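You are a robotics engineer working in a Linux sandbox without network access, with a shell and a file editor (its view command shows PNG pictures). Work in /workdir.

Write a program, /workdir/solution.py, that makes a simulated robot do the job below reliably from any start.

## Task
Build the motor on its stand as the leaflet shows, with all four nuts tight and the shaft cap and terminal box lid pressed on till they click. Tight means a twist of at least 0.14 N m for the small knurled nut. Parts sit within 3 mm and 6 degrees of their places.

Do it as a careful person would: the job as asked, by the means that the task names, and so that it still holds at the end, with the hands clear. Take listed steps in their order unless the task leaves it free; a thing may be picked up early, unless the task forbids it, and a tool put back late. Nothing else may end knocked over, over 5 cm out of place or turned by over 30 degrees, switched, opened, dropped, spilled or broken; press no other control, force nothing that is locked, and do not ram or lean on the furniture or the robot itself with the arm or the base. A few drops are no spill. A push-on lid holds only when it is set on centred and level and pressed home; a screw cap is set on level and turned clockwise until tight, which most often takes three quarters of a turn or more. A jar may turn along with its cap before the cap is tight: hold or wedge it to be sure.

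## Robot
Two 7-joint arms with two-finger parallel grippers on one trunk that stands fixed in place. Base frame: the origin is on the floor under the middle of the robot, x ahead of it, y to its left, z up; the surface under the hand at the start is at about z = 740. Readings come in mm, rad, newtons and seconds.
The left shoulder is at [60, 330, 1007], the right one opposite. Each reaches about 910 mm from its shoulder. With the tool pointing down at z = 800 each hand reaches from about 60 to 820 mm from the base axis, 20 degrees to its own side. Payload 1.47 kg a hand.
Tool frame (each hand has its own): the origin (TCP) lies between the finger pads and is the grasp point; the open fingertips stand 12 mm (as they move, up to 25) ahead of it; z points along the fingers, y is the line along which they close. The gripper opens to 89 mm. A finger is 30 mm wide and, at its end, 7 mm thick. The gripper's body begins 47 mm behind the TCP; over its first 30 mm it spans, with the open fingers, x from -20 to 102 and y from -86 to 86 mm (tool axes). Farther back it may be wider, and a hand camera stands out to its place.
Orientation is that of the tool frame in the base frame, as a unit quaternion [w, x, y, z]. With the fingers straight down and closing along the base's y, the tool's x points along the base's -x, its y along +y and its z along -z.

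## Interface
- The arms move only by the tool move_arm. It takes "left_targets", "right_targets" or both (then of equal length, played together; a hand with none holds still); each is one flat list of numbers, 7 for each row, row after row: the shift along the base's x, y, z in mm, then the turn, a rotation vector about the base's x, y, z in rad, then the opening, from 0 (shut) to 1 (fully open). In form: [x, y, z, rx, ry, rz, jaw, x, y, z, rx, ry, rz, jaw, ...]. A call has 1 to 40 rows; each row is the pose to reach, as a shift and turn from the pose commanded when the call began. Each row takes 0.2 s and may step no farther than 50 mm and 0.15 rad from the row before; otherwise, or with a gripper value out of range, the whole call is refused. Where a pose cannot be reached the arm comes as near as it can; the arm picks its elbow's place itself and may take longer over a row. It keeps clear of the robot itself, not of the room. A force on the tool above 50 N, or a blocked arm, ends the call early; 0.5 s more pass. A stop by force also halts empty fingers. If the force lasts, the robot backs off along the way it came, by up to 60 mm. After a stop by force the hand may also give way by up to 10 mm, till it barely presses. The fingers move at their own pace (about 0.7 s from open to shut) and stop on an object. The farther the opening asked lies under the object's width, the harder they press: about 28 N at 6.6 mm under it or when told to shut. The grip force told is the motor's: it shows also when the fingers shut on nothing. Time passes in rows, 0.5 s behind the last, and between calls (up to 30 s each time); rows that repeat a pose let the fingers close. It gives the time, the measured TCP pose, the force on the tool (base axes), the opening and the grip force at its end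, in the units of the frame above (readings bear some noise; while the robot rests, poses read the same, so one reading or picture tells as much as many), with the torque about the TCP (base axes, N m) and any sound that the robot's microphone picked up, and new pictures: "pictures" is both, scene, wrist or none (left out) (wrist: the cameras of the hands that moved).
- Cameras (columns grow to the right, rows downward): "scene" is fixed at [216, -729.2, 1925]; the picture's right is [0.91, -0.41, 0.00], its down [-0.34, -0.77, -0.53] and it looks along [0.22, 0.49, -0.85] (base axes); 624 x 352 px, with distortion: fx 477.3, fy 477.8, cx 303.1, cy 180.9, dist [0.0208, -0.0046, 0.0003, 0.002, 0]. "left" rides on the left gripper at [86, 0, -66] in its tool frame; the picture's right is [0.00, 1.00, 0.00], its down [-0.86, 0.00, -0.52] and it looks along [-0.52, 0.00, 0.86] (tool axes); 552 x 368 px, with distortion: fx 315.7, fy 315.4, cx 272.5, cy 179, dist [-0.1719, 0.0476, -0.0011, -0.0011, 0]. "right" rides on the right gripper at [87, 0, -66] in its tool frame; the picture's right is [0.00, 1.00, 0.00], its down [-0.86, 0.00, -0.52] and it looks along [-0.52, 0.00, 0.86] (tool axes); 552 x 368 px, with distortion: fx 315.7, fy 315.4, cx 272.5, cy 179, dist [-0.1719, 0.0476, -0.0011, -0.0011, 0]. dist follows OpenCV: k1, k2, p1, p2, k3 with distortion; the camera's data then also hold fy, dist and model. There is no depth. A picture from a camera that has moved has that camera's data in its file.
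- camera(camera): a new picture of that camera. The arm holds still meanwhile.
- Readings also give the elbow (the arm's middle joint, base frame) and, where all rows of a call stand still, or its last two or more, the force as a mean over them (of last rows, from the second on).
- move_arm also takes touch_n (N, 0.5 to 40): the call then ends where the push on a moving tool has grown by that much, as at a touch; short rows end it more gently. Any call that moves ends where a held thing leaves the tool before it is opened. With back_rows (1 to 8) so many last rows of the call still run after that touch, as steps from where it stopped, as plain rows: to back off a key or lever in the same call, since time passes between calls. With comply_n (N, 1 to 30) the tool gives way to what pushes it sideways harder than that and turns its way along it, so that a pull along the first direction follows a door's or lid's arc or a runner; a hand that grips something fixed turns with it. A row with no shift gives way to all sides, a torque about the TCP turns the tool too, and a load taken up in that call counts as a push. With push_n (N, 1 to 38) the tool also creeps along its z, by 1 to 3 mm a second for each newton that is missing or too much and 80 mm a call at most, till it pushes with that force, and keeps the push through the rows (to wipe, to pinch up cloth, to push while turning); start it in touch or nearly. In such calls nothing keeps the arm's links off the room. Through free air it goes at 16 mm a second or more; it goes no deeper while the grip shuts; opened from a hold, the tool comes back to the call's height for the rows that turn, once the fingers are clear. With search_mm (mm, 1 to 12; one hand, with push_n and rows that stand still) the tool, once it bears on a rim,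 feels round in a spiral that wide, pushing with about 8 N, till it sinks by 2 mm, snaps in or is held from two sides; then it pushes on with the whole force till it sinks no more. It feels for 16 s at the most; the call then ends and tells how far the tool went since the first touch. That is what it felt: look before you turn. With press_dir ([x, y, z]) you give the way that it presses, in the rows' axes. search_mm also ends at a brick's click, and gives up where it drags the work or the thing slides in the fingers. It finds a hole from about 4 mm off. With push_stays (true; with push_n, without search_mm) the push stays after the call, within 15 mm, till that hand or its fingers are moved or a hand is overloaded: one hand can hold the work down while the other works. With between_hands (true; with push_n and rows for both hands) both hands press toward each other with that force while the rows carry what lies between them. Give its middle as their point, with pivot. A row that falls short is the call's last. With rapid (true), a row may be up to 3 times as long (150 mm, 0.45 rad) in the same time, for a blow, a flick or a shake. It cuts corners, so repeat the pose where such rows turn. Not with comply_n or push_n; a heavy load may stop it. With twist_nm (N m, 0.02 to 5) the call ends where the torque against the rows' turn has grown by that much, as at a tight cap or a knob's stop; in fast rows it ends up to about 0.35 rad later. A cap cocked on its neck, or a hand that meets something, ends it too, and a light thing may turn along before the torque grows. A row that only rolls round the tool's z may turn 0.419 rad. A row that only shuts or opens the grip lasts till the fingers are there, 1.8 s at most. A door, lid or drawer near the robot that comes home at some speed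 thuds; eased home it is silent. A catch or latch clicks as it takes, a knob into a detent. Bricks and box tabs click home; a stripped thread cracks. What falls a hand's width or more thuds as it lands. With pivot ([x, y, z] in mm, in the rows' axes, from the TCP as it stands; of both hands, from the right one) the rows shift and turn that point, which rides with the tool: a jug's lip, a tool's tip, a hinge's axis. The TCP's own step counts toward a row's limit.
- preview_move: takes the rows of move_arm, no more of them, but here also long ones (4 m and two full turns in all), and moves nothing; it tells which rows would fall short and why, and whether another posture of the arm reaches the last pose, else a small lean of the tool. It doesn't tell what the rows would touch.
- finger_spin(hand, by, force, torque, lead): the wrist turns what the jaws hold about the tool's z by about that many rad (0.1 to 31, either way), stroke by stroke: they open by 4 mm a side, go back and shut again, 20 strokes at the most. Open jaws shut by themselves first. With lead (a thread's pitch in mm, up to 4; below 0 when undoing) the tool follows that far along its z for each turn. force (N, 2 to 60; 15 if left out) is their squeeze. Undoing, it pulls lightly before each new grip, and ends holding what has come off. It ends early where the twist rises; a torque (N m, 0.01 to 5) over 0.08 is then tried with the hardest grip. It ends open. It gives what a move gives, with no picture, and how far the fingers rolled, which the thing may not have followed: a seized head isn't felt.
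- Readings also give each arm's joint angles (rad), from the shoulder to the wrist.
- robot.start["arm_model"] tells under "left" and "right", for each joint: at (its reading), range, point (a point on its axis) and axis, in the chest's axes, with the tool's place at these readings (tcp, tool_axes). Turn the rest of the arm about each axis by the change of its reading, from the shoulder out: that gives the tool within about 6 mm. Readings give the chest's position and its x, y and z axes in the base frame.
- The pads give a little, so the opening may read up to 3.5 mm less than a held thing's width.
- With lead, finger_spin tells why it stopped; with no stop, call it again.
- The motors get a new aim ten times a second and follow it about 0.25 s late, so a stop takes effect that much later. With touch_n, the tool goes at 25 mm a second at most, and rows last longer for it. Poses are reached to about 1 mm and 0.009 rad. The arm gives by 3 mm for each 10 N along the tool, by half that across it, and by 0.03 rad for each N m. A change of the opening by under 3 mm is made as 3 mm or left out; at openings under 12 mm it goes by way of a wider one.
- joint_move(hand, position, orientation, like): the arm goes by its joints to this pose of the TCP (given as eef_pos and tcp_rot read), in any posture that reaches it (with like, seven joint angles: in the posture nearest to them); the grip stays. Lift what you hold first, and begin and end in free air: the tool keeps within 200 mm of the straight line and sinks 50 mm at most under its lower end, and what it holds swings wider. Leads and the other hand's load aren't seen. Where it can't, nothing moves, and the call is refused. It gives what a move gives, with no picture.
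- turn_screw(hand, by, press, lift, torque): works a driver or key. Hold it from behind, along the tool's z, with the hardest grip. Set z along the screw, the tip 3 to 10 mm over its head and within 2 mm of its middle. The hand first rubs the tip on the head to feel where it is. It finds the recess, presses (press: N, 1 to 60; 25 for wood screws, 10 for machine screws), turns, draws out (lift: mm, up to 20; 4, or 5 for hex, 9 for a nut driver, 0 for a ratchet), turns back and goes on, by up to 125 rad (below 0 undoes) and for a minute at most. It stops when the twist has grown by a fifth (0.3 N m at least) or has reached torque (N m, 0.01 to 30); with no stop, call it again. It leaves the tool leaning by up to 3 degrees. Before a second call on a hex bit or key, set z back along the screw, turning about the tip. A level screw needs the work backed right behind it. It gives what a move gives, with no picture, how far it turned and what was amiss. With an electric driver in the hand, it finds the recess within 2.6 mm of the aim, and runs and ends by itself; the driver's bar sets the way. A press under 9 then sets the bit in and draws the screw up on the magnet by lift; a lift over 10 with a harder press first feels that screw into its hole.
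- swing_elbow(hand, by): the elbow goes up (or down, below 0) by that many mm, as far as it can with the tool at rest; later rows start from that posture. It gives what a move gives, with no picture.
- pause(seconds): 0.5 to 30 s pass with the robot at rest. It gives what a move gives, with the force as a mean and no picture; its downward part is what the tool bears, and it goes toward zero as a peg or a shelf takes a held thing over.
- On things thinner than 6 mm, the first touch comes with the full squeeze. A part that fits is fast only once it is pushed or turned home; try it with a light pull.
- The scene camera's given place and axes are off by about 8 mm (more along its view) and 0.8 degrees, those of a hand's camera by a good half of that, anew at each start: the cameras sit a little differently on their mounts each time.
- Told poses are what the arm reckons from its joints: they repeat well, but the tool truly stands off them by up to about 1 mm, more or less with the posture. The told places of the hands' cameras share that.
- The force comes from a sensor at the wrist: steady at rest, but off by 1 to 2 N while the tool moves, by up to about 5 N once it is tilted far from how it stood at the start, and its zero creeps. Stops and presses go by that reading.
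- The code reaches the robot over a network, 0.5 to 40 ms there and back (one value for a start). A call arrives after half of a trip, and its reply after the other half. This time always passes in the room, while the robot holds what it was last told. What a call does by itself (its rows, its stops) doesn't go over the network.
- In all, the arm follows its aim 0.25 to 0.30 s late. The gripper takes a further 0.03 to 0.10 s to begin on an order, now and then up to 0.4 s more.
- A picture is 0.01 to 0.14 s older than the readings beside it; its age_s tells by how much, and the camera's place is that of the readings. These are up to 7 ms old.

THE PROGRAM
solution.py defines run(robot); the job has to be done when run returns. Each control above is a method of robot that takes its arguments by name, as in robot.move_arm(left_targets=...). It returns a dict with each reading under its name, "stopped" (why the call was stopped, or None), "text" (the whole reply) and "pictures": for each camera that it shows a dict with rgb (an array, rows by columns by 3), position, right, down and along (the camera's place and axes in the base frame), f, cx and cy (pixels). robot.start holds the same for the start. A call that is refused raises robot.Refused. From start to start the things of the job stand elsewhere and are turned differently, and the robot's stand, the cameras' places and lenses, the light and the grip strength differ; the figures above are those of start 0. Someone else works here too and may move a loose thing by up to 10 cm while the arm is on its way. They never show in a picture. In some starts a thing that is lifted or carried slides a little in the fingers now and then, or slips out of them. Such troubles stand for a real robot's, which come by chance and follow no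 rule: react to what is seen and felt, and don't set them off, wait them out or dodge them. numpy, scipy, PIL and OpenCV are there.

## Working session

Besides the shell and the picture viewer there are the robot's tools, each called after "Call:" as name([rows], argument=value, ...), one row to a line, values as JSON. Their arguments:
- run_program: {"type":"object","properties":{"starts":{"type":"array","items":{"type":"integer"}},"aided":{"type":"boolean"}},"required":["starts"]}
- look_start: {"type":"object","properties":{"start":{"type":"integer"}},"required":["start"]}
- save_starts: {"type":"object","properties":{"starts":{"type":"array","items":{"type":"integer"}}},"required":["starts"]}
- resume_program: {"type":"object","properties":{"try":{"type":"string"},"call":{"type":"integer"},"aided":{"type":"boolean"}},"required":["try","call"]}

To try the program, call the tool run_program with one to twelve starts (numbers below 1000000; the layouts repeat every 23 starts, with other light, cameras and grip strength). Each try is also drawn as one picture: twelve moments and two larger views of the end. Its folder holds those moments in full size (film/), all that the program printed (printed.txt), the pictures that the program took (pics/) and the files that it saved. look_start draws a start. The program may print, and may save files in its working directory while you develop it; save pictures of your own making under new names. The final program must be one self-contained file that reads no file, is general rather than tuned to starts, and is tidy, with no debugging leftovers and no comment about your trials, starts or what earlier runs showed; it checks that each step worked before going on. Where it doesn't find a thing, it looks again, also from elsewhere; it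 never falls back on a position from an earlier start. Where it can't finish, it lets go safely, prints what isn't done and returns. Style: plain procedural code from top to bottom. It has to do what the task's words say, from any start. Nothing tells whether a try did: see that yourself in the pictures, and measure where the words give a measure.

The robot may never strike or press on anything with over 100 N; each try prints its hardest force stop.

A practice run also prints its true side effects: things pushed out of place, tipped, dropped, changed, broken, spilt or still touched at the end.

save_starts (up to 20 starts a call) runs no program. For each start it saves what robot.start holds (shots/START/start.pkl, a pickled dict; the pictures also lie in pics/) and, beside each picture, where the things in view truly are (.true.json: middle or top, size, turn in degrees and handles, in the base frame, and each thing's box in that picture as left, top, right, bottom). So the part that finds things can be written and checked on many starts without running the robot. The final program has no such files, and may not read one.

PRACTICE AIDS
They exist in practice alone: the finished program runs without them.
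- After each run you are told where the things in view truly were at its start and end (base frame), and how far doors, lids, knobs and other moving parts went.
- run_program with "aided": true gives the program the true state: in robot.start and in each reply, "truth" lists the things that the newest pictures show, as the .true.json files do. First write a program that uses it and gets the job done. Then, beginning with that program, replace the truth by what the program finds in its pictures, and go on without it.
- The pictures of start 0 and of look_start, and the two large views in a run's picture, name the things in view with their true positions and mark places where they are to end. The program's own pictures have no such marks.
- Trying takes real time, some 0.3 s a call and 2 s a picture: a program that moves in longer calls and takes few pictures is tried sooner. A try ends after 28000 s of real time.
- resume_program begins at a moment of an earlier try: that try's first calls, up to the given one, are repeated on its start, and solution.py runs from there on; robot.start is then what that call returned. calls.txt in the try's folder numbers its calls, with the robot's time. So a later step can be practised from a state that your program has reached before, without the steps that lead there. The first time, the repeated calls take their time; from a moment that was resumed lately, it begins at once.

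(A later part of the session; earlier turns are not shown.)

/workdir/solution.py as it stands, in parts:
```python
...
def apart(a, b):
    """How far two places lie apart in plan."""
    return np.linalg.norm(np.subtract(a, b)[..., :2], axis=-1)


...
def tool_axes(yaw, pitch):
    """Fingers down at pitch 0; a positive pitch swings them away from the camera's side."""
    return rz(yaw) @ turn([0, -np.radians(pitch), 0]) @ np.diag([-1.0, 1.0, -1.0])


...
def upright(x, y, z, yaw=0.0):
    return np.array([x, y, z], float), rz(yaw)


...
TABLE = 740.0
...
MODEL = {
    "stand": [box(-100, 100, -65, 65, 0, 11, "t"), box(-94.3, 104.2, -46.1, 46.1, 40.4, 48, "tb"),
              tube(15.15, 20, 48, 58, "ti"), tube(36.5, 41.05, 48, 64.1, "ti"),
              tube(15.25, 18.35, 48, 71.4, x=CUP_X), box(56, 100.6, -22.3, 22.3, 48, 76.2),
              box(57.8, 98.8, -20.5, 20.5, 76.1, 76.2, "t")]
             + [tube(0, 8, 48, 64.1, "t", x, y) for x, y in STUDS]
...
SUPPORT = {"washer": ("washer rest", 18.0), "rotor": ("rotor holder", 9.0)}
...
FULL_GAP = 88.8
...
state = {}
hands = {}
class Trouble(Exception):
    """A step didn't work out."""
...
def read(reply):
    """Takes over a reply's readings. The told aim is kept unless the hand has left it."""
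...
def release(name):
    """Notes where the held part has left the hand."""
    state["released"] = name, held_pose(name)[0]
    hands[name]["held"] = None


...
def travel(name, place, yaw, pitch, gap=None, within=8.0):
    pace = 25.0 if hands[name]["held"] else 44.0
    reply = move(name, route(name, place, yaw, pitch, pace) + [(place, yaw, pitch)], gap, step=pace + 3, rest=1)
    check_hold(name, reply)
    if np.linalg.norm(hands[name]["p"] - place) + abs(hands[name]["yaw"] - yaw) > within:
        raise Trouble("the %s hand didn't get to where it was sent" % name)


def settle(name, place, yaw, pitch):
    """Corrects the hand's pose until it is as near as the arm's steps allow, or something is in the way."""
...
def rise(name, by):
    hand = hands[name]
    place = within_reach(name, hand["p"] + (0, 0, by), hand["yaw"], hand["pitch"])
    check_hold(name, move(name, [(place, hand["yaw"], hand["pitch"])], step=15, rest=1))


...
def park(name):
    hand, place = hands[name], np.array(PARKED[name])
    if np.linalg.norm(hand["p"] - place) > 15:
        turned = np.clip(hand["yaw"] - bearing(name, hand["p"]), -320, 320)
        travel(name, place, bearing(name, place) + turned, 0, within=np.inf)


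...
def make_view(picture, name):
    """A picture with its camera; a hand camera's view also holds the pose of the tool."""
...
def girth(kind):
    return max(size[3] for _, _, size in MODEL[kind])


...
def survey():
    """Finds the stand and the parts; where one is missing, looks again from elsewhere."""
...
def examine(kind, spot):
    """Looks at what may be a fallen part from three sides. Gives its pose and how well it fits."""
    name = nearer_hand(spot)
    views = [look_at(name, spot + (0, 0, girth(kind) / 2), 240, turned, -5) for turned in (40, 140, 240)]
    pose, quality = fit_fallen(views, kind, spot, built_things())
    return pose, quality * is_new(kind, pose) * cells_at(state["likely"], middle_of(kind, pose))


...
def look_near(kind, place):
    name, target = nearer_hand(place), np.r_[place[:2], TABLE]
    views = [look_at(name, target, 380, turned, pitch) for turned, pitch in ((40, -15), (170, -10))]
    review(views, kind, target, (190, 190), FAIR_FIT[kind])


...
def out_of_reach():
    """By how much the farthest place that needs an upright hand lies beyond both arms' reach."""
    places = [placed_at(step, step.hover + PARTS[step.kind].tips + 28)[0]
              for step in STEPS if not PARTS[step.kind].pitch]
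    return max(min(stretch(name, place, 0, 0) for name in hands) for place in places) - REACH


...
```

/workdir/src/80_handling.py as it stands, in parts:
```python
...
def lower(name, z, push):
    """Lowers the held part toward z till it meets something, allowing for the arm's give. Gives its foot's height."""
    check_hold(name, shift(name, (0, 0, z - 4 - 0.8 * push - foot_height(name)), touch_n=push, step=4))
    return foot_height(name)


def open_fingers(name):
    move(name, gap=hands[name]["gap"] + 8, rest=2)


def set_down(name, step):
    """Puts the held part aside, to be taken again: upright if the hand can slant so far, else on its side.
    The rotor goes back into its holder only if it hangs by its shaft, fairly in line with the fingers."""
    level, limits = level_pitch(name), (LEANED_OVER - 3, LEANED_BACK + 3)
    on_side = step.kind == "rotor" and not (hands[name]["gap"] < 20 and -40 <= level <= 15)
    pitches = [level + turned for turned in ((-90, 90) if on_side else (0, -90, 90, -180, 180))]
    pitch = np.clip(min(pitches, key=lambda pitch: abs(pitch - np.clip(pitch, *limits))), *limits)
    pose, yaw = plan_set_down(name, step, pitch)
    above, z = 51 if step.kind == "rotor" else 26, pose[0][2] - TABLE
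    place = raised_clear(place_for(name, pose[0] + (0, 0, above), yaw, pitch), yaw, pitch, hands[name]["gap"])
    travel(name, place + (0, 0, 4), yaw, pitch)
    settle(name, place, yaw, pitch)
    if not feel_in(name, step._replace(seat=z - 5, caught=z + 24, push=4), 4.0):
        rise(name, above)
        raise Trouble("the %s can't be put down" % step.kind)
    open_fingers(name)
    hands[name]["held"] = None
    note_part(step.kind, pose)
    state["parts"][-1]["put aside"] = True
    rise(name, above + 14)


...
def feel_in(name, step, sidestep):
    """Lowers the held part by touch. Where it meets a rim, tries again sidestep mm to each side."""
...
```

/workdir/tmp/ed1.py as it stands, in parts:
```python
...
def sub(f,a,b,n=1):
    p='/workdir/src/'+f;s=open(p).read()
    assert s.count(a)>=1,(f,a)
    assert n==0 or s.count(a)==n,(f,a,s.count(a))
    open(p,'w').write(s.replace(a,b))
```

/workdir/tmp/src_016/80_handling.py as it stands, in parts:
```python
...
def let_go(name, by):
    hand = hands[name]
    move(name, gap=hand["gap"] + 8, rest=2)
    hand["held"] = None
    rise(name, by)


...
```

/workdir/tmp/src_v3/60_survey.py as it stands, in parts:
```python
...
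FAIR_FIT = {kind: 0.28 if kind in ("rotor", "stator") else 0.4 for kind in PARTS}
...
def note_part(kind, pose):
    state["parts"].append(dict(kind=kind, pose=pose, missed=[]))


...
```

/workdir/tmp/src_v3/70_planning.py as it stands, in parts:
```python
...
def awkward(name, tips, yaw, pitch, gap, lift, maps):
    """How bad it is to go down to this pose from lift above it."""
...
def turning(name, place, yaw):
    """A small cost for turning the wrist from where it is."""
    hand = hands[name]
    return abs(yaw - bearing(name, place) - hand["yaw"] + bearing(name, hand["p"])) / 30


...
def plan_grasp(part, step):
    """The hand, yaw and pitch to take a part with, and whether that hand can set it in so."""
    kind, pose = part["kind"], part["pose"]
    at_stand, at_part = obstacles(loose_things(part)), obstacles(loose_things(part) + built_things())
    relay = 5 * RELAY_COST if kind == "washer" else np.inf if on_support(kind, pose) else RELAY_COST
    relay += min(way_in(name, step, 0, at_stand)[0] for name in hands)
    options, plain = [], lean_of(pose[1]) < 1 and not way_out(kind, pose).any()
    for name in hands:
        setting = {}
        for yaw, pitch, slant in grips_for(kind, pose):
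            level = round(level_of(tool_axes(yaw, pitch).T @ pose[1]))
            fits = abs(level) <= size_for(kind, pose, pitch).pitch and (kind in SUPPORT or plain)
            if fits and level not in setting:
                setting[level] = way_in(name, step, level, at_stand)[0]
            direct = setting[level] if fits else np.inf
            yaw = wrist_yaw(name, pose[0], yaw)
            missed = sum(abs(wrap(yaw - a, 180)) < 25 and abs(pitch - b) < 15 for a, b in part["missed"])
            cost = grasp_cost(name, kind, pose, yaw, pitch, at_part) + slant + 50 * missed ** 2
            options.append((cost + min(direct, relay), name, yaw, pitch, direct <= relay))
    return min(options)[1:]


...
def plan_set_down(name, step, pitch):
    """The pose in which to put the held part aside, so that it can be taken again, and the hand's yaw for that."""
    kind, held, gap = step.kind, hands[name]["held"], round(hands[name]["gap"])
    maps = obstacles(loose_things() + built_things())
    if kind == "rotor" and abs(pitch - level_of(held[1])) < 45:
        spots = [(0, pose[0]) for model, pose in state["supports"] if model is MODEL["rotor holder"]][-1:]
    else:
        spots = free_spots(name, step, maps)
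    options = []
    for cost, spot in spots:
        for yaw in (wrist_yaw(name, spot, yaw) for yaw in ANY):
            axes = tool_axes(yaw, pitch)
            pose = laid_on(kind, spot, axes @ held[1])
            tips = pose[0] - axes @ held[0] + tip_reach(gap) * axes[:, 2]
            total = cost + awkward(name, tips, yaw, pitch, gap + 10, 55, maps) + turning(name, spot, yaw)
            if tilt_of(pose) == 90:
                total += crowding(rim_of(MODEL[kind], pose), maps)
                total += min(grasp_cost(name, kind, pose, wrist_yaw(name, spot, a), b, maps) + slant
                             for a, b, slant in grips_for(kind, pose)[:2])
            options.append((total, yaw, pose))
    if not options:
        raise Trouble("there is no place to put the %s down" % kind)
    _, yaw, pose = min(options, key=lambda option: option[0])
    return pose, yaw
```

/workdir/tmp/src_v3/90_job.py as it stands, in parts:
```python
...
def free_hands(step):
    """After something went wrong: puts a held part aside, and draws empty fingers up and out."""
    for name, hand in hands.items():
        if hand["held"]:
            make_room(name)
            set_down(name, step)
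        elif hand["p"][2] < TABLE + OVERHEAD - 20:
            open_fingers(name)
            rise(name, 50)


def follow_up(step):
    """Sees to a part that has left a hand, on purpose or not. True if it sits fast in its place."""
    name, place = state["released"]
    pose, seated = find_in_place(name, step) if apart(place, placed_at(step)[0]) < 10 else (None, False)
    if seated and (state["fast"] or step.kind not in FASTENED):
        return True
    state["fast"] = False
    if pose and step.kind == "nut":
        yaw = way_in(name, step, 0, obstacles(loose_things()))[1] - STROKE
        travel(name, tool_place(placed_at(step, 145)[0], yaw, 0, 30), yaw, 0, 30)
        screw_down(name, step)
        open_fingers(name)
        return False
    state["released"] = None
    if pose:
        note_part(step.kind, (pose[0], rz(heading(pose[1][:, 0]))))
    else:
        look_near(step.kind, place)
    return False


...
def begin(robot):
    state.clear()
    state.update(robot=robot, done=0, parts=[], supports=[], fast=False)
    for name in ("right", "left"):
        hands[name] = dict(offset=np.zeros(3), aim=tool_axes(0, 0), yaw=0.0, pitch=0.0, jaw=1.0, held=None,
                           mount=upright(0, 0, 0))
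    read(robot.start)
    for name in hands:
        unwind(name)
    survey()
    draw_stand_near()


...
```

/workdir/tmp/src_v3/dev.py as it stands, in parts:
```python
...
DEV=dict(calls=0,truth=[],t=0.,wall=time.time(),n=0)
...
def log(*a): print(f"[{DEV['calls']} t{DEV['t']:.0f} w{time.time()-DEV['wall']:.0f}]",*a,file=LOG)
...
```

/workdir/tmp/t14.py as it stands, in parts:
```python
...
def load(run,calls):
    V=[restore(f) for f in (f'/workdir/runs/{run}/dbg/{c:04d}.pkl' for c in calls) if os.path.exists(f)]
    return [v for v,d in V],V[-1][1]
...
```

```bash
cd /workdir; cat tmp/mk.sh; cat tmp/ed1.py; cat src/dev.py | head -120; grep -n "^STEPS" -A16 solution.py | cut -c1-160; grep -ln "def set_down\|def plan_set_down\|def run" src/*.py
```

```text
#!/bin/bash
cd /workdir/src; cat "$@" > /workdir/solution.py; python3 -m py_compile /workdir/solution.py
import re
def sub(f,a,b,n=1):
    p='/workdir/src/'+f;s=open(p).read()
    assert s.count(a)>=1,(f,a)
    assert n==0 or s.count(a)==n,(f,a,s.count(a))
    open(p,'w').write(s.replace(a,b))


# ---- development hooks
import pickle, os, sys, time, glob, traceback
np.set_printoptions(suppress=True, precision=1, linewidth=200)
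cv2.setNumThreads(1)
DEV=dict(calls=0,truth=[],t=0.,wall=time.time(),n=0)
NAMES={'motor flange stand':'stand','preload washer':'washer','ball bearing':'bearing','fan motor stator':'stator','cage rotor':'rotor','brass spacer':'spacer','rear end shield':'shield','shaft seal':'seal','cooling fan':'fan','run capacitor':'capacitor','small knurled nut':'nut','terminal box lid':'lid','shaft cap':'cap'}
LOG=open('log.txt','w',buffering=1);os.makedirs('dbg',exist_ok=True)
def log(*a): print(f"[{DEV['calls']} t{DEV['t']:.0f} w{time.time()-DEV['wall']:.0f}]",*a,file=LOG)
def who(depth=2):
    f=sys._getframe(depth);out=[]
    while f and len(out)<2:
        n=f.f_code.co_name
        if n not in('call','move','shift','g','w','<listcomp>','<genexpr>','fit_','snap','snap_'): out.append(n)
        f=f.f_back
    return '<'.join(out)
def extra(r):
    return ' | '.join(l for l in r['text'].split('\n') if not any(k in l for k in('_eef_pos','_tcp_rot','_joint angles','_elbow','chest','_force:','_ft_torque','_finger_gap','joints allow','time_s','mean force')))[:260]
class Wrap:
    def __init__(s, robot): s.r=robot; s.start=robot.start; s.Refused=robot.Refused
    def __getattr__(s, k):
        f=getattr(s.r,k)
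        def g(**kw):
            try: r=f(**kw)
            except Exception as e: log('REFUSED',k,who(1),e,{a:np.round(b,2)[:14].tolist() for a,b in kw.items() if 'targets' in a});raise
            if time.time()-DEV['wall']>DEV.get('cap',5400): log('WALL CAP');raise SystemError('cap')
            DEV['calls']+=1;DEV['t']=r.get('time_s',DEV['t'])
            if r.get('truth'): DEV['truth']=r['truth']
            if k!='camera':
                n=kw.get('hand') or ('left' if 'left_targets' in kw else 'right');p=np.array(r[n+'_eef_pos']);gap=r[n+'_finger_gap']
                read(r);log(n[0].upper(),who(1),k if k!='move_arm' else len(kw[n+'_targets'])//7,'p',p,f"tip {p[2]-TABLE-tip_reach(gap):.1f} yaw {hands[n]['yaw']:.0f}/{hands[n]['pitch']:.0f} gap {gap} {r[n+'_gripper_force']:.0f}N F",np.array(r[n+'_force']),'T',r[n+'_ft_torque'],'j1,7',np.array(r[n+'_joint angles'])[[0,6]],extra(r))
            return r
        return g
def overlay(tag,view,model,pose,others):
    u=edges_in(view,model,pose,others)[1];sc=2
    im=cv2.resize(view['rgb'][:,:,::-1],None,fx=sc,fy=sc,interpolation=cv2.INTER_CUBIC)
    for q in u: cv2.circle(im,tuple(int(t) for t in ((q+.5)*sc-.5)*16),7,(0,255,255),-1,cv2.LINE_AA,4)
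    DEV['n']+=1;cv2.imwrite(f"dbg/{DEV['calls']:04d}_{tag}_{DEV['n']}.jpg",im[::-1,::-1])
def kind_of(model): return next((k for k,m in MODEL.items() if m[0] is model[0]),'?')
def truth_near(kind,p):
    T=[t for t in DEV['truth'] if NAMES.get(t['name'])==kind]
    if not T: return ''
    t=min(T,key=lambda t:np.linalg.norm((t['centre']-p)[:2]))
    return f"TRUE-est {(t['centre']-p)[:2]} z {t['foot_top_z'][0]-TABLE:.0f} tilt {t['tilt']} yaw {t['yaw']}"
def show_pose(kind,v,out,pose):
    off=np.array([2.1,0,0])*(kind=='stand')
    return f"mv {(out[0]-pose[0])@v['tool'][1]} z {out[0][2]-TABLE:.1f} lean {lean_of(out[1]):.1f} yaw {heading(out[1][:,0]):.1f} at {out[0][:2]} "+truth_near(kind,(middle_of(kind,out) if kind in PARTS else out[0])+out[1]@off)
_fit=fit
def fit_(views,model,pose,spread,others=(),*a,**k):
    out,share=_fit(views,model,pose,spread,others,*a,**k);w=who(1);kind=kind_of(model)
    if 'slide_to_fit' not in w and 'refined' not in w:
        v=views[0]
        log(f"  fit {w} {kind} q {share:.2f} n {len(edges_in(v,model,out,others)[0])}",show_pose(kind,v,out,pose))
        if 'follow_stand' not in w: overlay(w.split('<')[0]+'_'+kind,v,model,out,others)
    return out,share
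fit=fit_
_identify=identify
def identify(view,kind,spot,within,expected=None):
    out,q=_identify(view,kind,spot,within,expected)
    if not expected: return out,q
    log(f"  identify {kind} q {q:.2f} col {colour_share(view,kind,out):.2f}",show_pose(kind,view,out,expected or (spot,None)))
    overlay('identify_'+kind,view,loose_model(kind,out),out,());return out,q
_fit_fallen=fit_fallen
def fit_fallen(views,kind,spot,others):
    t=time.process_time();out,q=_fit_fallen(views,kind,spot,others)
    log(f"  EXAMINE {kind} spot {spot} q {q:.2f} {time.process_time()-t:.0f}s top {heading(out[1][:,2]):.0f} mid {middle_of(kind,out)}",show_pose(kind,views[0],out,(spot,None)))
    ims=[]
    for v in views:
        u=np.clip(project(v,middle_of(kind,out)[None])[0].astype(int),0,(551,367));h=int(np.clip(PARTS[kind].radius*2.5,50,100));sc=150/h
        im=cv2.resize(cv2.copyMakeBorder(v['rgb'][:,:,::-1],200,200,200,200,0)[u[1]+200-h:u[1]+200+h,u[0]+200-h:u[0]+200+h],(300,300),interpolation=cv2.INTER_CUBIC)
        for p in edges_in(v,loose_model(kind,out),out,others)[1][::2]: cv2.circle(im,tuple(int(x) for x in (p-u+h+.5)*sc*16),8,(0,255,255),-1,cv2.LINE_AA,4)
        ims.append(im[::-1,::-1])
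    cv2.imwrite(f"dbg/{DEV['calls']:04d}_examine_{kind}.jpg",np.hstack(ims))
    return out,q
_snap=snap
def snap_(name):
    v=_snap(name);h=hands[name]
    pickle.dump(dict(view={k:x for k,x in v.items() if k not in('rgb','image')},png=cv2.imencode('.png',v['rgb'])[1],hand=h,truth=DEV['truth'],who=who(1),
        state={k:state.get(k) for k in('stand','done','parts','supports','fast','released')}),open(f"dbg/{DEV['calls']:04d}.pkl",'wb'))
    return v
snap=snap_
def traced(fn,show):
    def w(*a,**k):
        try: out=fn(*a,**k)
        except Trouble as e: log('!!',fn.__name__,'TROUBLE',e);raise
        log('**',fn.__name__,show(out,*a));return out
    return w
plan_grasp=traced(plan_grasp,lambda o,p,s:f"{p['kind']} {p['pose'][0]} -> {o[0]} {o[1]:.0f} {o[2]} {o[3]}")
plan_set_down=traced(plan_set_down,lambda o,*a:f"{o[0][0]} tilt {tilt_of(o[0])} yaw {o[1]:.0f}")
calibrate=traced(calibrate,lambda o,n,*a:f"{n} {o[0][0]} {heading(o[0][1][:,0]):.1f} q {o[1]:.2f} {hands[n]['mount'][0]}")
find_stand=traced(find_stand,lambda o,*a:round(o[0],2))
add_parts=traced(add_parts,lambda o,*a:' '.join(f"{p['kind']}{p['pose'][0][:2].round()}" for p in state['parts'])+' MISSING '+str([k for k in PARTS if missing(k)]))
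find_in_place=traced(find_in_place,lambda o,n,s:f"{s.kind} {o[0] and round(o[0][0][2]-TABLE,1)} {o[1]} fast {state['fast']}")
measure_hold=traced(measure_hold,lambda o,n,v:f"held {hands[n]['held'][0]} level {level_pitch(n):.1f}")
stray_spots=traced(stray_spots,lambda o,v,k,*a:f"{k} {[list(np.round(q)) for q in o[:5]]}")
lower=traced(lower,lambda o,n,z,f:f"{hands[n]['kind']} foot {o:.1f}")
start_thread=traced(start_thread,lambda o,n,s:f"{o} foot {foot_height(n):.1f}")
for _n in 'draw_clear approach grasp set_in set_down free_hands follow_up look_near look_everywhere'.split(): globals()[_n]=traced(globals()[_n],lambda *a:'')
START=int(os.getcwd().split('_start')[-1])
if os.path.exists('/workdir/tmp/inject.py'): exec(open('/workdir/tmp/inject.py').read())
_tamp=tamp
def tamp(name,step):
    snap(name);log('** before tamp',truth_near(step.kind,placed_at(step)[0]));_tamp(name,step)
find_stand_again=traced(find_stand_again,lambda *a:state['stand'][0])
_do_step=do_step
def do_step(step):
    pickle.dump(dict(hands=hands,state={k:v for k,v in state.items() if k!='robot'},calls=DEV['calls']),open(f"ck_{DEV['t']:.1f}.pkl",'wb'))
    if state['done']>=DEV.get('stop',99): raise SystemError('stop')
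    log('=== STEP',state['done'],step.kind)
    try: _do_step(step)
    except Trouble as e:
        log('FAILED STEP',step.kind,e);print('FAILED STEP',step.kind,e)
        if not DEV.get('goon') or step.kind in('stator','rotor','shield'): raise
        with suppress(Trouble): free_hands(step)
_begin=begin
def begin(robot):
    if robot.start['time_s']<1: return _begin(robot)
    start=os.getcwd().split('_start')[-1]
    d=pickle.load(open(min(sorted(glob.glob(f"/workdir/runs/*_start{start}/ck_*.pkl")),key=lambda f:abs(float(f.split('ck_')[1][:-4])-robot.start['time_s'])),'rb'))
230:STEPS = [
231-    Step("washer", 0, 0, 48, 71, 65, 4, QUARTERS),
232-    Step("bearing", 0, 0, 50, 70, 57.2, 5, QUARTERS),
233-    Step("stator", 0, 0, 52, 126, 58, 8, (0, 180)),
234-    Step("rotor", 0, 0, 17, 103, 45, 5, ANY),
235-    Step("spacer", 0, 0, 97, 174, 106, 5, ANY),
236-    Step("bearing", 0, 0, 105, 174, 113, 6, ANY),
237-    Step("shield", 0, 0, 84, 172, 92, 10, QUARTERS),
238-    *[Step("nut", x, y, 107.5, 127, 116.3, 4, ()) for x, y in STUDS],
239-    Step("seal", 0, 0, 119.3, 174, 126, 8, ANY),
240-    Step("fan", 0, 0, 130, 174, 145, 10, ANY),
241-    Step("cap", 0, 0, 154.5, 174, 161, 8, ANY),
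242-    Step("lid", BOX_X, 0, 70, 88, 74.5, 8, (180,)),
243-    Step("capacitor", CUP_X, 0, 48, 83, 62, 8, (-15, 0, 15)),
244-]
245-FASTENED = ("nut", "cap", "lid")
246-
src/70_planning.py
src/80_handling.py
src/90_job.py
src/dev.py
```

```bash
cd /workdir/tmp; python3 - <<'EOF'
from ed1 import *
sub('70_planning.py','''            total = cost + awkward(name, tips, yaw, pitch, gap + 10, 55, maps) + turning(name, spot, yaw)
''','''            total = cost + awkward(name, tips, yaw, pitch, gap + 10, 55, maps) + turning(name, spot, yaw)
            total += sum(60 for place, turned in hands[name]["missed"]
                         if apart(place, spot) < 150 and abs(turned - yaw) < 35)
''')
sub('80_handling.py','''    travel(name, place + (0, 0, 4), yaw, pitch)
    settle(name, place, yaw, pitch)
    if not feel_in(''','''    hands[name]["missed"].append((pose[0], yaw))
    travel(name, place + (0, 0, 4), yaw, pitch)
    hands[name]["missed"].pop()
    settle(name, place, yaw, pitch)
    if not feel_in(''')
sub('90_job.py','''mount=upright(0, 0, 0))''','''mount=upright(0, 0, 0), missed=[])''')
sub('90_job.py','''def follow_up(step):''','''def let_go(name):
    """For a part that can't be taken anywhere: lowers it till it rests on what is under it, and draws the hand out."""
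    lower(name, -girth(hands[name]["kind"]), 4)
    open_fingers(name)
    release(name)
    rise(name, 50)


def follow_up(step):''')
sub('90_job.py','''    for name in hands:
        with suppress(Trouble):
            park(name)''','''    for name, hand in hands.items():
        with suppress(Trouble):
            if hand["held"]:
                let_go(name)
        with suppress(Trouble):
            park(name)''')
EOF
cd /workdir; sed -n '118,200p' src/dev.py; sed -n '966,1126p' solution.py; ls runs/044_start3002/pics | tail -5; cat runs/044_start3002/pics/$(ls runs/044_start3002/pics | grep json | tail -1)
```

```text
    if robot.start['time_s']<1: return _begin(robot)
    start=os.getcwd().split('_start')[-1]
    d=pickle.load(open(min(sorted(glob.glob(f"/workdir/runs/*_start{start}/ck_*.pkl")),key=lambda f:abs(float(f.split('ck_')[1][:-4])-robot.start['time_s'])),'rb'))
    hands.update(d['hands']);state.update(d['state'],robot=robot);DEV.update(calls=d['calls'],t=robot.start['time_s']);read(robot.start)
    if 'likely' not in state: state['likely']=0.35+0.25*cv2.fillConvexPoly(np.zeros(state['bare'].shape,np.uint8),cv2.convexHull(cv2.findNonZero(state['bare'].astype(np.uint8))),1)+0.4*ndimage.binary_dilation(state['bare'],iterations=3)
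_run=globals().get('experiment',run)
def run(robot):
    try: _run(Wrap(robot))
    except SystemError: pass
    except Exception: log(traceback.format_exc());print('CRASH',traceback.format_exc()[-200:])
    import resource;log('END',state.get('done'),'rss',resource.getrusage(resource.RUSAGE_SELF).ru_maxrss//1024)
           [(-180, 60, 200, -25), (-110, 320, 110, -20), (40, 400, 70, -15), (160, 60, 50, -10), (100, 220, 25, -5)]]


def look_at(name, target, distance, turned, pitch):
    """A view of target from about this distance, turn against the arm and pitch, as far as the arm allows."""
    options = []
    for a, b in grid(range(20, 341, 10), range(-30, 26, 5)):
        yaw = bearing(name, target) + SIDE[name] * a
        place = target - tool_axes(yaw, b) @ (CAMERA_PLACE + CAMERA_AXES[:, 2] * distance)
        cost = abs(a - turned) + 3 * abs(b - pitch) + 60 * strain(name, place, yaw, b)
        options.append((cost + 20 * max(0, TABLE + OVERHEAD - 10 - place[2]), tuple(place), yaw, b))
    _, place, yaw, pitch = min(options)
    place = within_reach(name, np.array(place), yaw, pitch)
    if "others" in state:
        place = within_reach(name, raised_clear(place, yaw, pitch, FULL_GAP), yaw, pitch)
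    make_room(name)
    travel(name, place, yaw, pitch, None if hands[name]["held"] else FULL_GAP, np.inf)
    return snap(name)


def meet_stand(name):
    """Finds the stand, if it isn't known yet, and calibrates this hand's camera on it. Gives the views taken."""
    far = []
    for x, y, least in ((570, 40, 0.58), (690, -60, 0.5), (470, -60, 0.3), (660, 120, 0.3)):
        hands[name]["mount"] = upright(0, 0, 0)
        far.append(look_at(name, np.array([x, y * SIDE[name], TABLE]), 450, 30, -12))
        score, stand = (1.0, state["stand"]) if "stand" in state else find_stand(far)
        if score < least:
            continue
        views = far + [look_at(name, stand[0] + (0, 0, 55), 240, turned, pitch)
                       for turned, pitch in ((30, -10), (100, 0), (180, 0), (260, 0))]
        for half_turn in (0, 180):
            hands[name]["mount"] = upright(0, 0, 0)
            found, share = calibrate(name, views, (stand[0], rz(half_turn) @ stand[1]), 2 if "stand" in state else 10)
            if share > 0.5:
                state["stand"] = found
                return views
        state.pop("stand", None)
    raise Trouble("the stand wasn't found")


def placed_at(step, z=None):
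    return compose(state["stand"], upright(step.x, step.y, step.seat if z is None else z))


def motor():
    """Models and poses of the parts that are built in so far."""
    return [(MODEL[step.kind], placed_at(step)) for step in STEPS[:state["done"]]]


def built_things():
    return motor() + [(MODEL["stand"], state["stand"])]


def loose_things(but=None):
    """Models and poses of the loose parts and the empty supports, but for one part with its own support."""
    things = [(loose_model(part["kind"], part["pose"]), part["pose"]) for part in state["parts"] if part is not but]
    return things + [(model, pose) for model, pose in state["supports"]
                     if not but or np.linalg.norm(pose[0] - but["pose"][0]) > 8]


def cells_at(plan, points):
    """The values of a plan of the table under these points."""
    index = np.clip(np.rint((points - state["cells"][0, 0])[..., :2] / CELL).astype(int), 0, np.subtract(plan.shape, 1))
    return plan[index[..., 0], index[..., 1]]


def heights_of(things, margin):
    """For each cell of the table's plan, how high these things reach there."""
    cells = state["cells"].reshape(-1, 3)
    heights = np.zeros(len(cells))
    for model, pose in things:
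        near = np.flatnonzero(apart(cells, pose[0]) < 150 + margin)
        for solid in model:
            covered = near[hidden([solid], pose, cells[near] - (0, 0, 30), pose[0] + (0, 0, 1e6), -margin)]
            heights[covered] = np.maximum(heights[covered], rim_of([solid], pose)[:, 2].max() - TABLE)
    return heights.reshape(state["cells"].shape[:2])


def pockets(radius):
    """The cells about the stand's cup and terminal box, from which nothing can be taken out."""
    return np.any([apart(state["cells"], placed_at(step)[0]) < radius for step in STEPS[-2:]], axis=0)


def map_table(views):
    """Maps how high all else on the table may reach: up to where some view shows the bare table behind.
    Above a hand's width, only the leaflet is left, and that leans back."""
    cells = state["cells"] = plan_points((560, 0), (440, 640), CELL)
    heights, solid = np.zeros(cells.shape[:2]), np.ones(cells.shape[:2], bool)
    for z in range(0, 280, 20):
        solid &= seen_free(views, cells + (0, 0, z), 0) < 0.4
        heights[solid] = z + 20
    heights[ndimage.binary_fill_holes(heights_of(loose_things() + built_things(), 14) > 0)] = 0
    heights = ndimage.grey_opening(heights, 3)
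    bare = ndimage.binary_opening(heights == 0, iterations=2)
    hull = cv2.convexHull(cv2.findNonZero(bare.astype(np.uint8)))
    table = cv2.fillConvexPoly(np.zeros(bare.shape, np.uint8), hull, 1)
    heights = np.minimum(heights, 90 + 2.5 * CELL * ndimage.distance_transform_edt(heights > 0))
    state.update(bare=bare, others=heights * ndimage.binary_erosion(table, iterations=3),
                 likely=0.35 + 0.25 * table + 0.4 * ndimage.binary_dilation(bare, iterations=3))


def is_clear(kind, foot):
    """Whether such a part would fit in here, on the table and between the things that are known."""
    if "likely" in state and cells_at(state["likely"], foot) < 0.5:
        return False
    if (abs((foot - state["stand"][0]) @ state["stand"][1])[:2] < (106, 71)).all():
        return False
    return all(apart(foot, part["pose"][0]) > 0.8 * (PARTS[kind].radius + PARTS[part["kind"]].radius)
               for part in state["parts"])


def note_part(kind, pose):
    state["parts"].append(dict(kind=kind, pose=pose, missed=[]))


def forget_part(part):
    state["parts"] = [other for other in state["parts"] if other is not part]


def missing(kind):
    needed = sum(step.kind == kind for step in STEPS[state["done"]:])
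    return needed - sum(part["kind"] == kind for part in state["parts"])


def add_parts(views, centre, half_sizes):
    """Adds to the known parts those that are missing and stand upright in the views."""
    points = plan_points(centre, half_sizes, 2.0)
    free = seen_free(views, points, 0)
    for kind in filter(missing, LOOKS):
        spots = [spot for spot in spots_of(views, kind, points, free) if is_clear(kind, spot[1])]
        found, least = [], 0.08 if kind == "capacitor" else 0.18
        for score, foot in spots[:missing(kind) + 2]:
            fits = [locate(view, kind, upright(*foot), 14, True) for view in best_views(views, kind, foot)[:3]]
            pose, quality = max(fits, key=lambda result: result[1])
            found.append((score * quality, quality, pose))
        for merit, quality, pose in sorted(found, key=lambda result: -result[0]):
            if missing(kind) and quality > 0.36 and merit > least and is_clear(kind, pose[0]):
                note_part(kind, pose)


def look_around(name, plan):
    return [look_at(name, state["stand"][0] + (x, y * SIDE[name], 0), 400, turned, pitch)
            for x, y, turned, pitch in plan]


def take_stock(views):
    add_parts(views, *WHOLE_TABLE)
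    map_table(views)


def survey():
    """Finds the stand and the parts; where one is missing, looks again from elsewhere."""
    views = []
    for name in hands:
        views += meet_stand(name) + look_around(name, SURVEYS[0])
    take_stock(views)
    if any(map(missing, PARTS)):
        take_stock(views + [view for name in hands for view in look_around(name, SURVEYS[1])])


359_right.png
362_right.json
362_right.png
364_right.json
364_right.png
{"position": [485.2, -56.2, 925.3], "right": [0.6491, -0.7607, 0.0044], "down": [-0.6658, -0.5709, -0.4805], "along": [0.368, 0.309, -0.8769], "f": 315.7, "cx": 272.5, "cy": 179.0, "fy": 315.4, "dist": [-0.1719, 0.0476, -0.0011, -0.0011, 0], "model": "radial", "age_s": 0.124}
```

```bash
cd /workdir; sed -n '482,500p;1197,1202p' solution.py; ls runs/044_start3002/pics | grep json | tr '\n' ' '; grep -n "^CAMERA" solution.py; sed -n '296,316p' runs/044_start3002/calls.txt
```

```text
def make_view(picture, name):
    """A picture with its camera; a hand camera's view also holds the pose of the tool."""
    axes = Rotation.from_matrix(np.transpose([picture[key] for key in ("right", "down", "along")])).as_matrix()
    view = dict(name=name, told=(np.array(picture["position"], float), axes), rgb=picture["rgb"],
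                image=cv2.GaussianBlur(picture["rgb"].astype(np.float32), (0, 0), 0.6),
                lens=np.array([picture["f"], picture.get("fy", picture["f"]), picture["cx"], picture["cy"]]),
                dist=np.array(picture.get("dist", np.zeros(5)), float))
    if name in hands:
        hand = hands[name]
        view.update(tool=compose(view["told"], invert((CAMERA_PLACE, CAMERA_AXES))), gap=hand["gap"])
        hand["offset"] = view["tool"][0] - hand["told"]
        hand["p"] = view["tool"][0]
    return view


def snap(name):
    return make_view(state["robot"].camera(camera=name)["pictures"][name], name)


def look_near(kind, place):
    name, target = nearer_hand(place), np.r_[place[:2], TABLE]
    views = [look_at(name, target, 380, turned, pitch) for turned, pitch in ((40, -15), (170, -10))]
    review(views, kind, target, (190, 190), FAIR_FIT[kind])


000_left.json 000_right.json 000_scene.json 005_right.json 007_right.json 010_right.json 012_right.json 014_right.json 017_right.json 020_right.json 023_right.json 025_right.json 029_left.json 031_left.json 034_left.json 036_left.json 039_left.json 042_left.json 044_left.json 047_left.json 050_left.json 059_left.json 061_left.json 070_left.json 073_left.json 082_left.json 089_left.json 091_left.json 100_left.json 113_left.json 117_left.json 125_left.json 131_left.json 133_left.json 143_left.json 149_left.json 151_left.json 159_left.json 166_left.json 168_left.json 176_left.json 182_left.json 186_right.json 200_left.json 208_left.json 214_left.json 216_left.json 229_left.json 239_left.json 267_left.json 269_left.json 271_left.json 273_left.json 275_left.json 283_left.json 310_left.json 312_left.json 320_left.json 348_left.json 350_left.json 352_left.json 354_left.json 357_right.json 359_right.json 362_right.json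 364_right.json 256:CAMERA_PLACE = np.array([86.45, 0.0, -66.3])
257:CAMERA_AXES = Rotation.from_matrix([[0, -0.856, -0.517], [1, 0, 0], [0, -0.517, 0.856]]).as_matrix()
296 655.1 s move_arm
297 659.7 s move_arm
298 663.6 s move_arm
299 666.0 s move_arm
300 680.4 s finger_spin
301 681.5 s move_arm
302 682.6 s move_arm
303 682.6 s camera
304 686.3 s move_arm
305 686.3 s camera
306 692.0 s move_arm
307 692.0 s camera
308 699.3 s move_arm
309 699.3 s camera
310 705.0 s move_arm
311 710.8 s move_arm
312 710.8 s camera
313 715.7 s move_arm
314 715.7 s camera
315 720.5 s move_arm
316 720.5 s camera
```

```bash
cd /workdir; cat > tmp/exp_stuck.py <<'EOF'

def experiment(robot):
    import json, glob
    global look_at, unwind, plan_set_down
    real_look, real_unwind = look_at, unwind
    files = [f for f in sorted(glob.glob('/workdir/runs/044_start3002/pics/*.json')) if '000_' not in f]
    def saved(name, *a):
        f = files.pop(0); assert name in f, f
        pic = json.load(open(f)); pic['rgb'] = cv2.imread(f[:-4] + 'png')[:, :, ::-1].copy()
        hands[name]['gap'] = 88.8
        return make_view(pic, name)
    state.clear(); state.update(robot=robot, done=0, parts=[], supports=[], fast=False)
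    for name in ("right", "left"):
        hands[name] = dict(offset=np.zeros(3), aim=tool_axes(0, 0), yaw=0.0, pitch=0.0, jaw=1.0, held=None, mount=upright(0, 0, 0), missed=[])
    read(robot.start)
    look_at = saved
    survey()
    look_at = real_look
    for name in hands: hands[name]['offset'] = np.zeros(3)
    read(robot.start)
    state['done'] = 10
    for p in state['parts']:
        if p['kind'] in ('washer', 'rotor'): state['supports'].append((MODEL[SUPPORT[p['kind']][0]], p['pose']))
    state['parts'] = [p for p in state['parts'] if p['kind'] in ('seal', 'fan', 'cap', 'lid', 'capacitor')]
    log('stand', state['stand'][0], out_of_reach())
    for name in hands: hands[name]['jaw'] = hands[name]['gap'] / FULL_GAP
    examine('nut', np.array([484., -22., TABLE]))
    if not any(p['kind'] == 'nut' for p in state['parts']): look_near('nut', np.array([484., -22., TABLE]))
    if GIVE_UP:
        def plan_set_down(*a): raise Trouble('forced')
    global begin
    begin = lambda robot: None
    DEV['stop'] = 11
    plain_run(robot)
plain_run = run
EOF
sed -n '1165,1196p' solution.py; cd src; echo "GIVE_UP=False" > ../tmp/flag.py; ../tmp/mk.sh [0-9]*.py ../tmp/flag.py ../tmp/exp_stuck.py dev.py
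```

```text
def nearer_hand(place):
    return min(hands, key=lambda name: apart(place, shoulder(name)))


def examine(kind, spot):
    """Looks at what may be a fallen part from three sides. Gives its pose and how well it fits."""
    name = nearer_hand(spot)
    views = [look_at(name, spot + (0, 0, girth(kind) / 2), 240, turned, -5) for turned in (40, 140, 240)]
    pose, quality = fit_fallen(views, kind, spot, built_things())
    return pose, quality * is_new(kind, pose) * cells_at(state["likely"], middle_of(kind, pose))


def review(views, kind, centre, half_sizes, least):
    """Finds anew the parts that have moved, and examines whatever may be a fallen part of this kind."""
    moved = [part for part in state["parts"]
             if apart(part["pose"][0], (*centre[:2], 0)) < 150 and has_moved(views, part)]
    for part in moved:
        forget_part(part)
    add_parts(views, centre, half_sizes)
    finds = []
    for spot in stray_spots(views, kind, centre, half_sizes)[:4 * (missing(kind) > 0)]:
        finds.append(examine(kind, spot))
        if finds[-1][1] > 1.4 * FAIR_FIT[kind]:
            break
    pose, quality = max(finds, key=lambda find: find[1], default=(None, 0))
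    if quality > least:
        note_part(kind, pose)
    for part in moved:
        if missing(part["kind"]):
            state["parts"].append(part)
```

```bash
cd /workdir; python3 - <<'EOF'
p='tmp/exp_stuck.py';s=open(p).read()
a=s.index("    examine('nut'");b=s.index("    if GIVE_UP")
s=s[:a]+"""    pose, q = examine('nut', np.array([484., -22., TABLE]))
    log('examined', q)
    if q > FAIR_FIT['nut']: note_part('nut', pose)
    else: look_near('nut', np.array([484., -22., TABLE]))
"""+s[b:]
s=s.replace("global look_at, unwind, plan_set_down","global look_at, unwind, plan_set_down, begin").replace("    global begin\n","")
open(p,'w').write(s)
EOF
cd src; ../tmp/mk.sh [0-9]*.py ../tmp/flag.py ../tmp/exp_stuck.py dev.py && echo built
```

```text
built
```

Call:
resume_program(try="044_start3002", call=310)

```text
start 3002: the program ran to its end; ended at 1159 s after 149 calls; force stops 0; side effects: none; picture: runs/045_start3002/film.png
truly, at the start (base frame, mm): motor flange stand middle [700.0, 110.0, 798.0], turned 0.0 degrees; preload washer middle [481.0, 202.0, 759.0], turned -66.0 degrees; ball bearing middle [719.0, 328.0, 744.0], turned -2.0 degrees; fan motor stator middle [633.0, 251.0, 762.0], turned 104.0 degrees; cage rotor middle [791.0, 413.0, 822.0], turned -69.0 degrees; brass spacer middle [489.0, 134.0, 744.0], turned 113.0 degrees; ball bearing middle [528.0, 427.0, 744.0], turned 66.0 degrees; rear end shield middle [576.0, -209.0, 757.0], turned -86.0 degrees; shaft seal middle [644.0, -100.0, 744.0], turned 44.0 degrees; cooling fan middle [768.0, -74.0, 752.0], turned -177.0 degrees; run capacitor middle [741.0, 243.0, 771.0], turned 100.0 degrees; small knurled nut middle [561.0, -40.0, 750.0], turned 108.0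 degrees; small knurled nut middle [571.0, 15.0, 750.0], turned 16.0 degrees; small knurled nut middle [496.0, 7.0, 750.0], turned 87.0 degrees; small knurled nut middle [724.0, 5.0, 750.0], turned 6.0 degrees; shaft cap middle [641.0, -48.0, 747.0], turned -34.0 degrees
truly, at the end (base frame, mm): motor flange stand middle [679.0, 126.0, 798.0], turned 4.0 degrees; fan motor stator middle [677.0, 125.0, 814.0], turned 4.0 degrees; cage rotor middle [677.0, 125.0, 830.0], turned -94.0 degrees; rear end shield middle [677.0, 126.0, 841.0], turned -86.0 degrees; shaft seal middle [644.0, -100.0, 744.0], turned 44.0 degrees; cooling fan middle [768.0, -74.0, 752.0], turned -177.0 degrees; run capacitor middle [741.0, 243.0, 771.0], turned 100.0 degrees; small knurled nut middle [647.0, 91.0, 858.0], turned -143.0 degrees; small knurled nut middle [578.0, 259.0, 750.0], turned 135.0 degrees; small knurled nut middle [711.0, 96.0, 858.0], turned -92.0 degrees; small knurled nut middle [707.0, 160.0, 858.0], turned -69.0 degrees; shaft cap middle [641.0, -48.0, 747.0], turned -34.0 degrees; terminal box lid middle [505.0, -109.0, 748.0], turned 7.0 degrees; washer rest middle [481.0, 202.0, 749.0], turned -66.0 degrees; short stepped mandrel middle [610.0, 670.0, 793.0], turned -90.0 degrees; red pole coil middle [625.0, -624.0, 752.0], turned 0.0 degrees
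FAILED STEP nut the nut wasn't found
Not done: nut, seal, fan, cap, lid, capacitor (the nut wasn't found).
```

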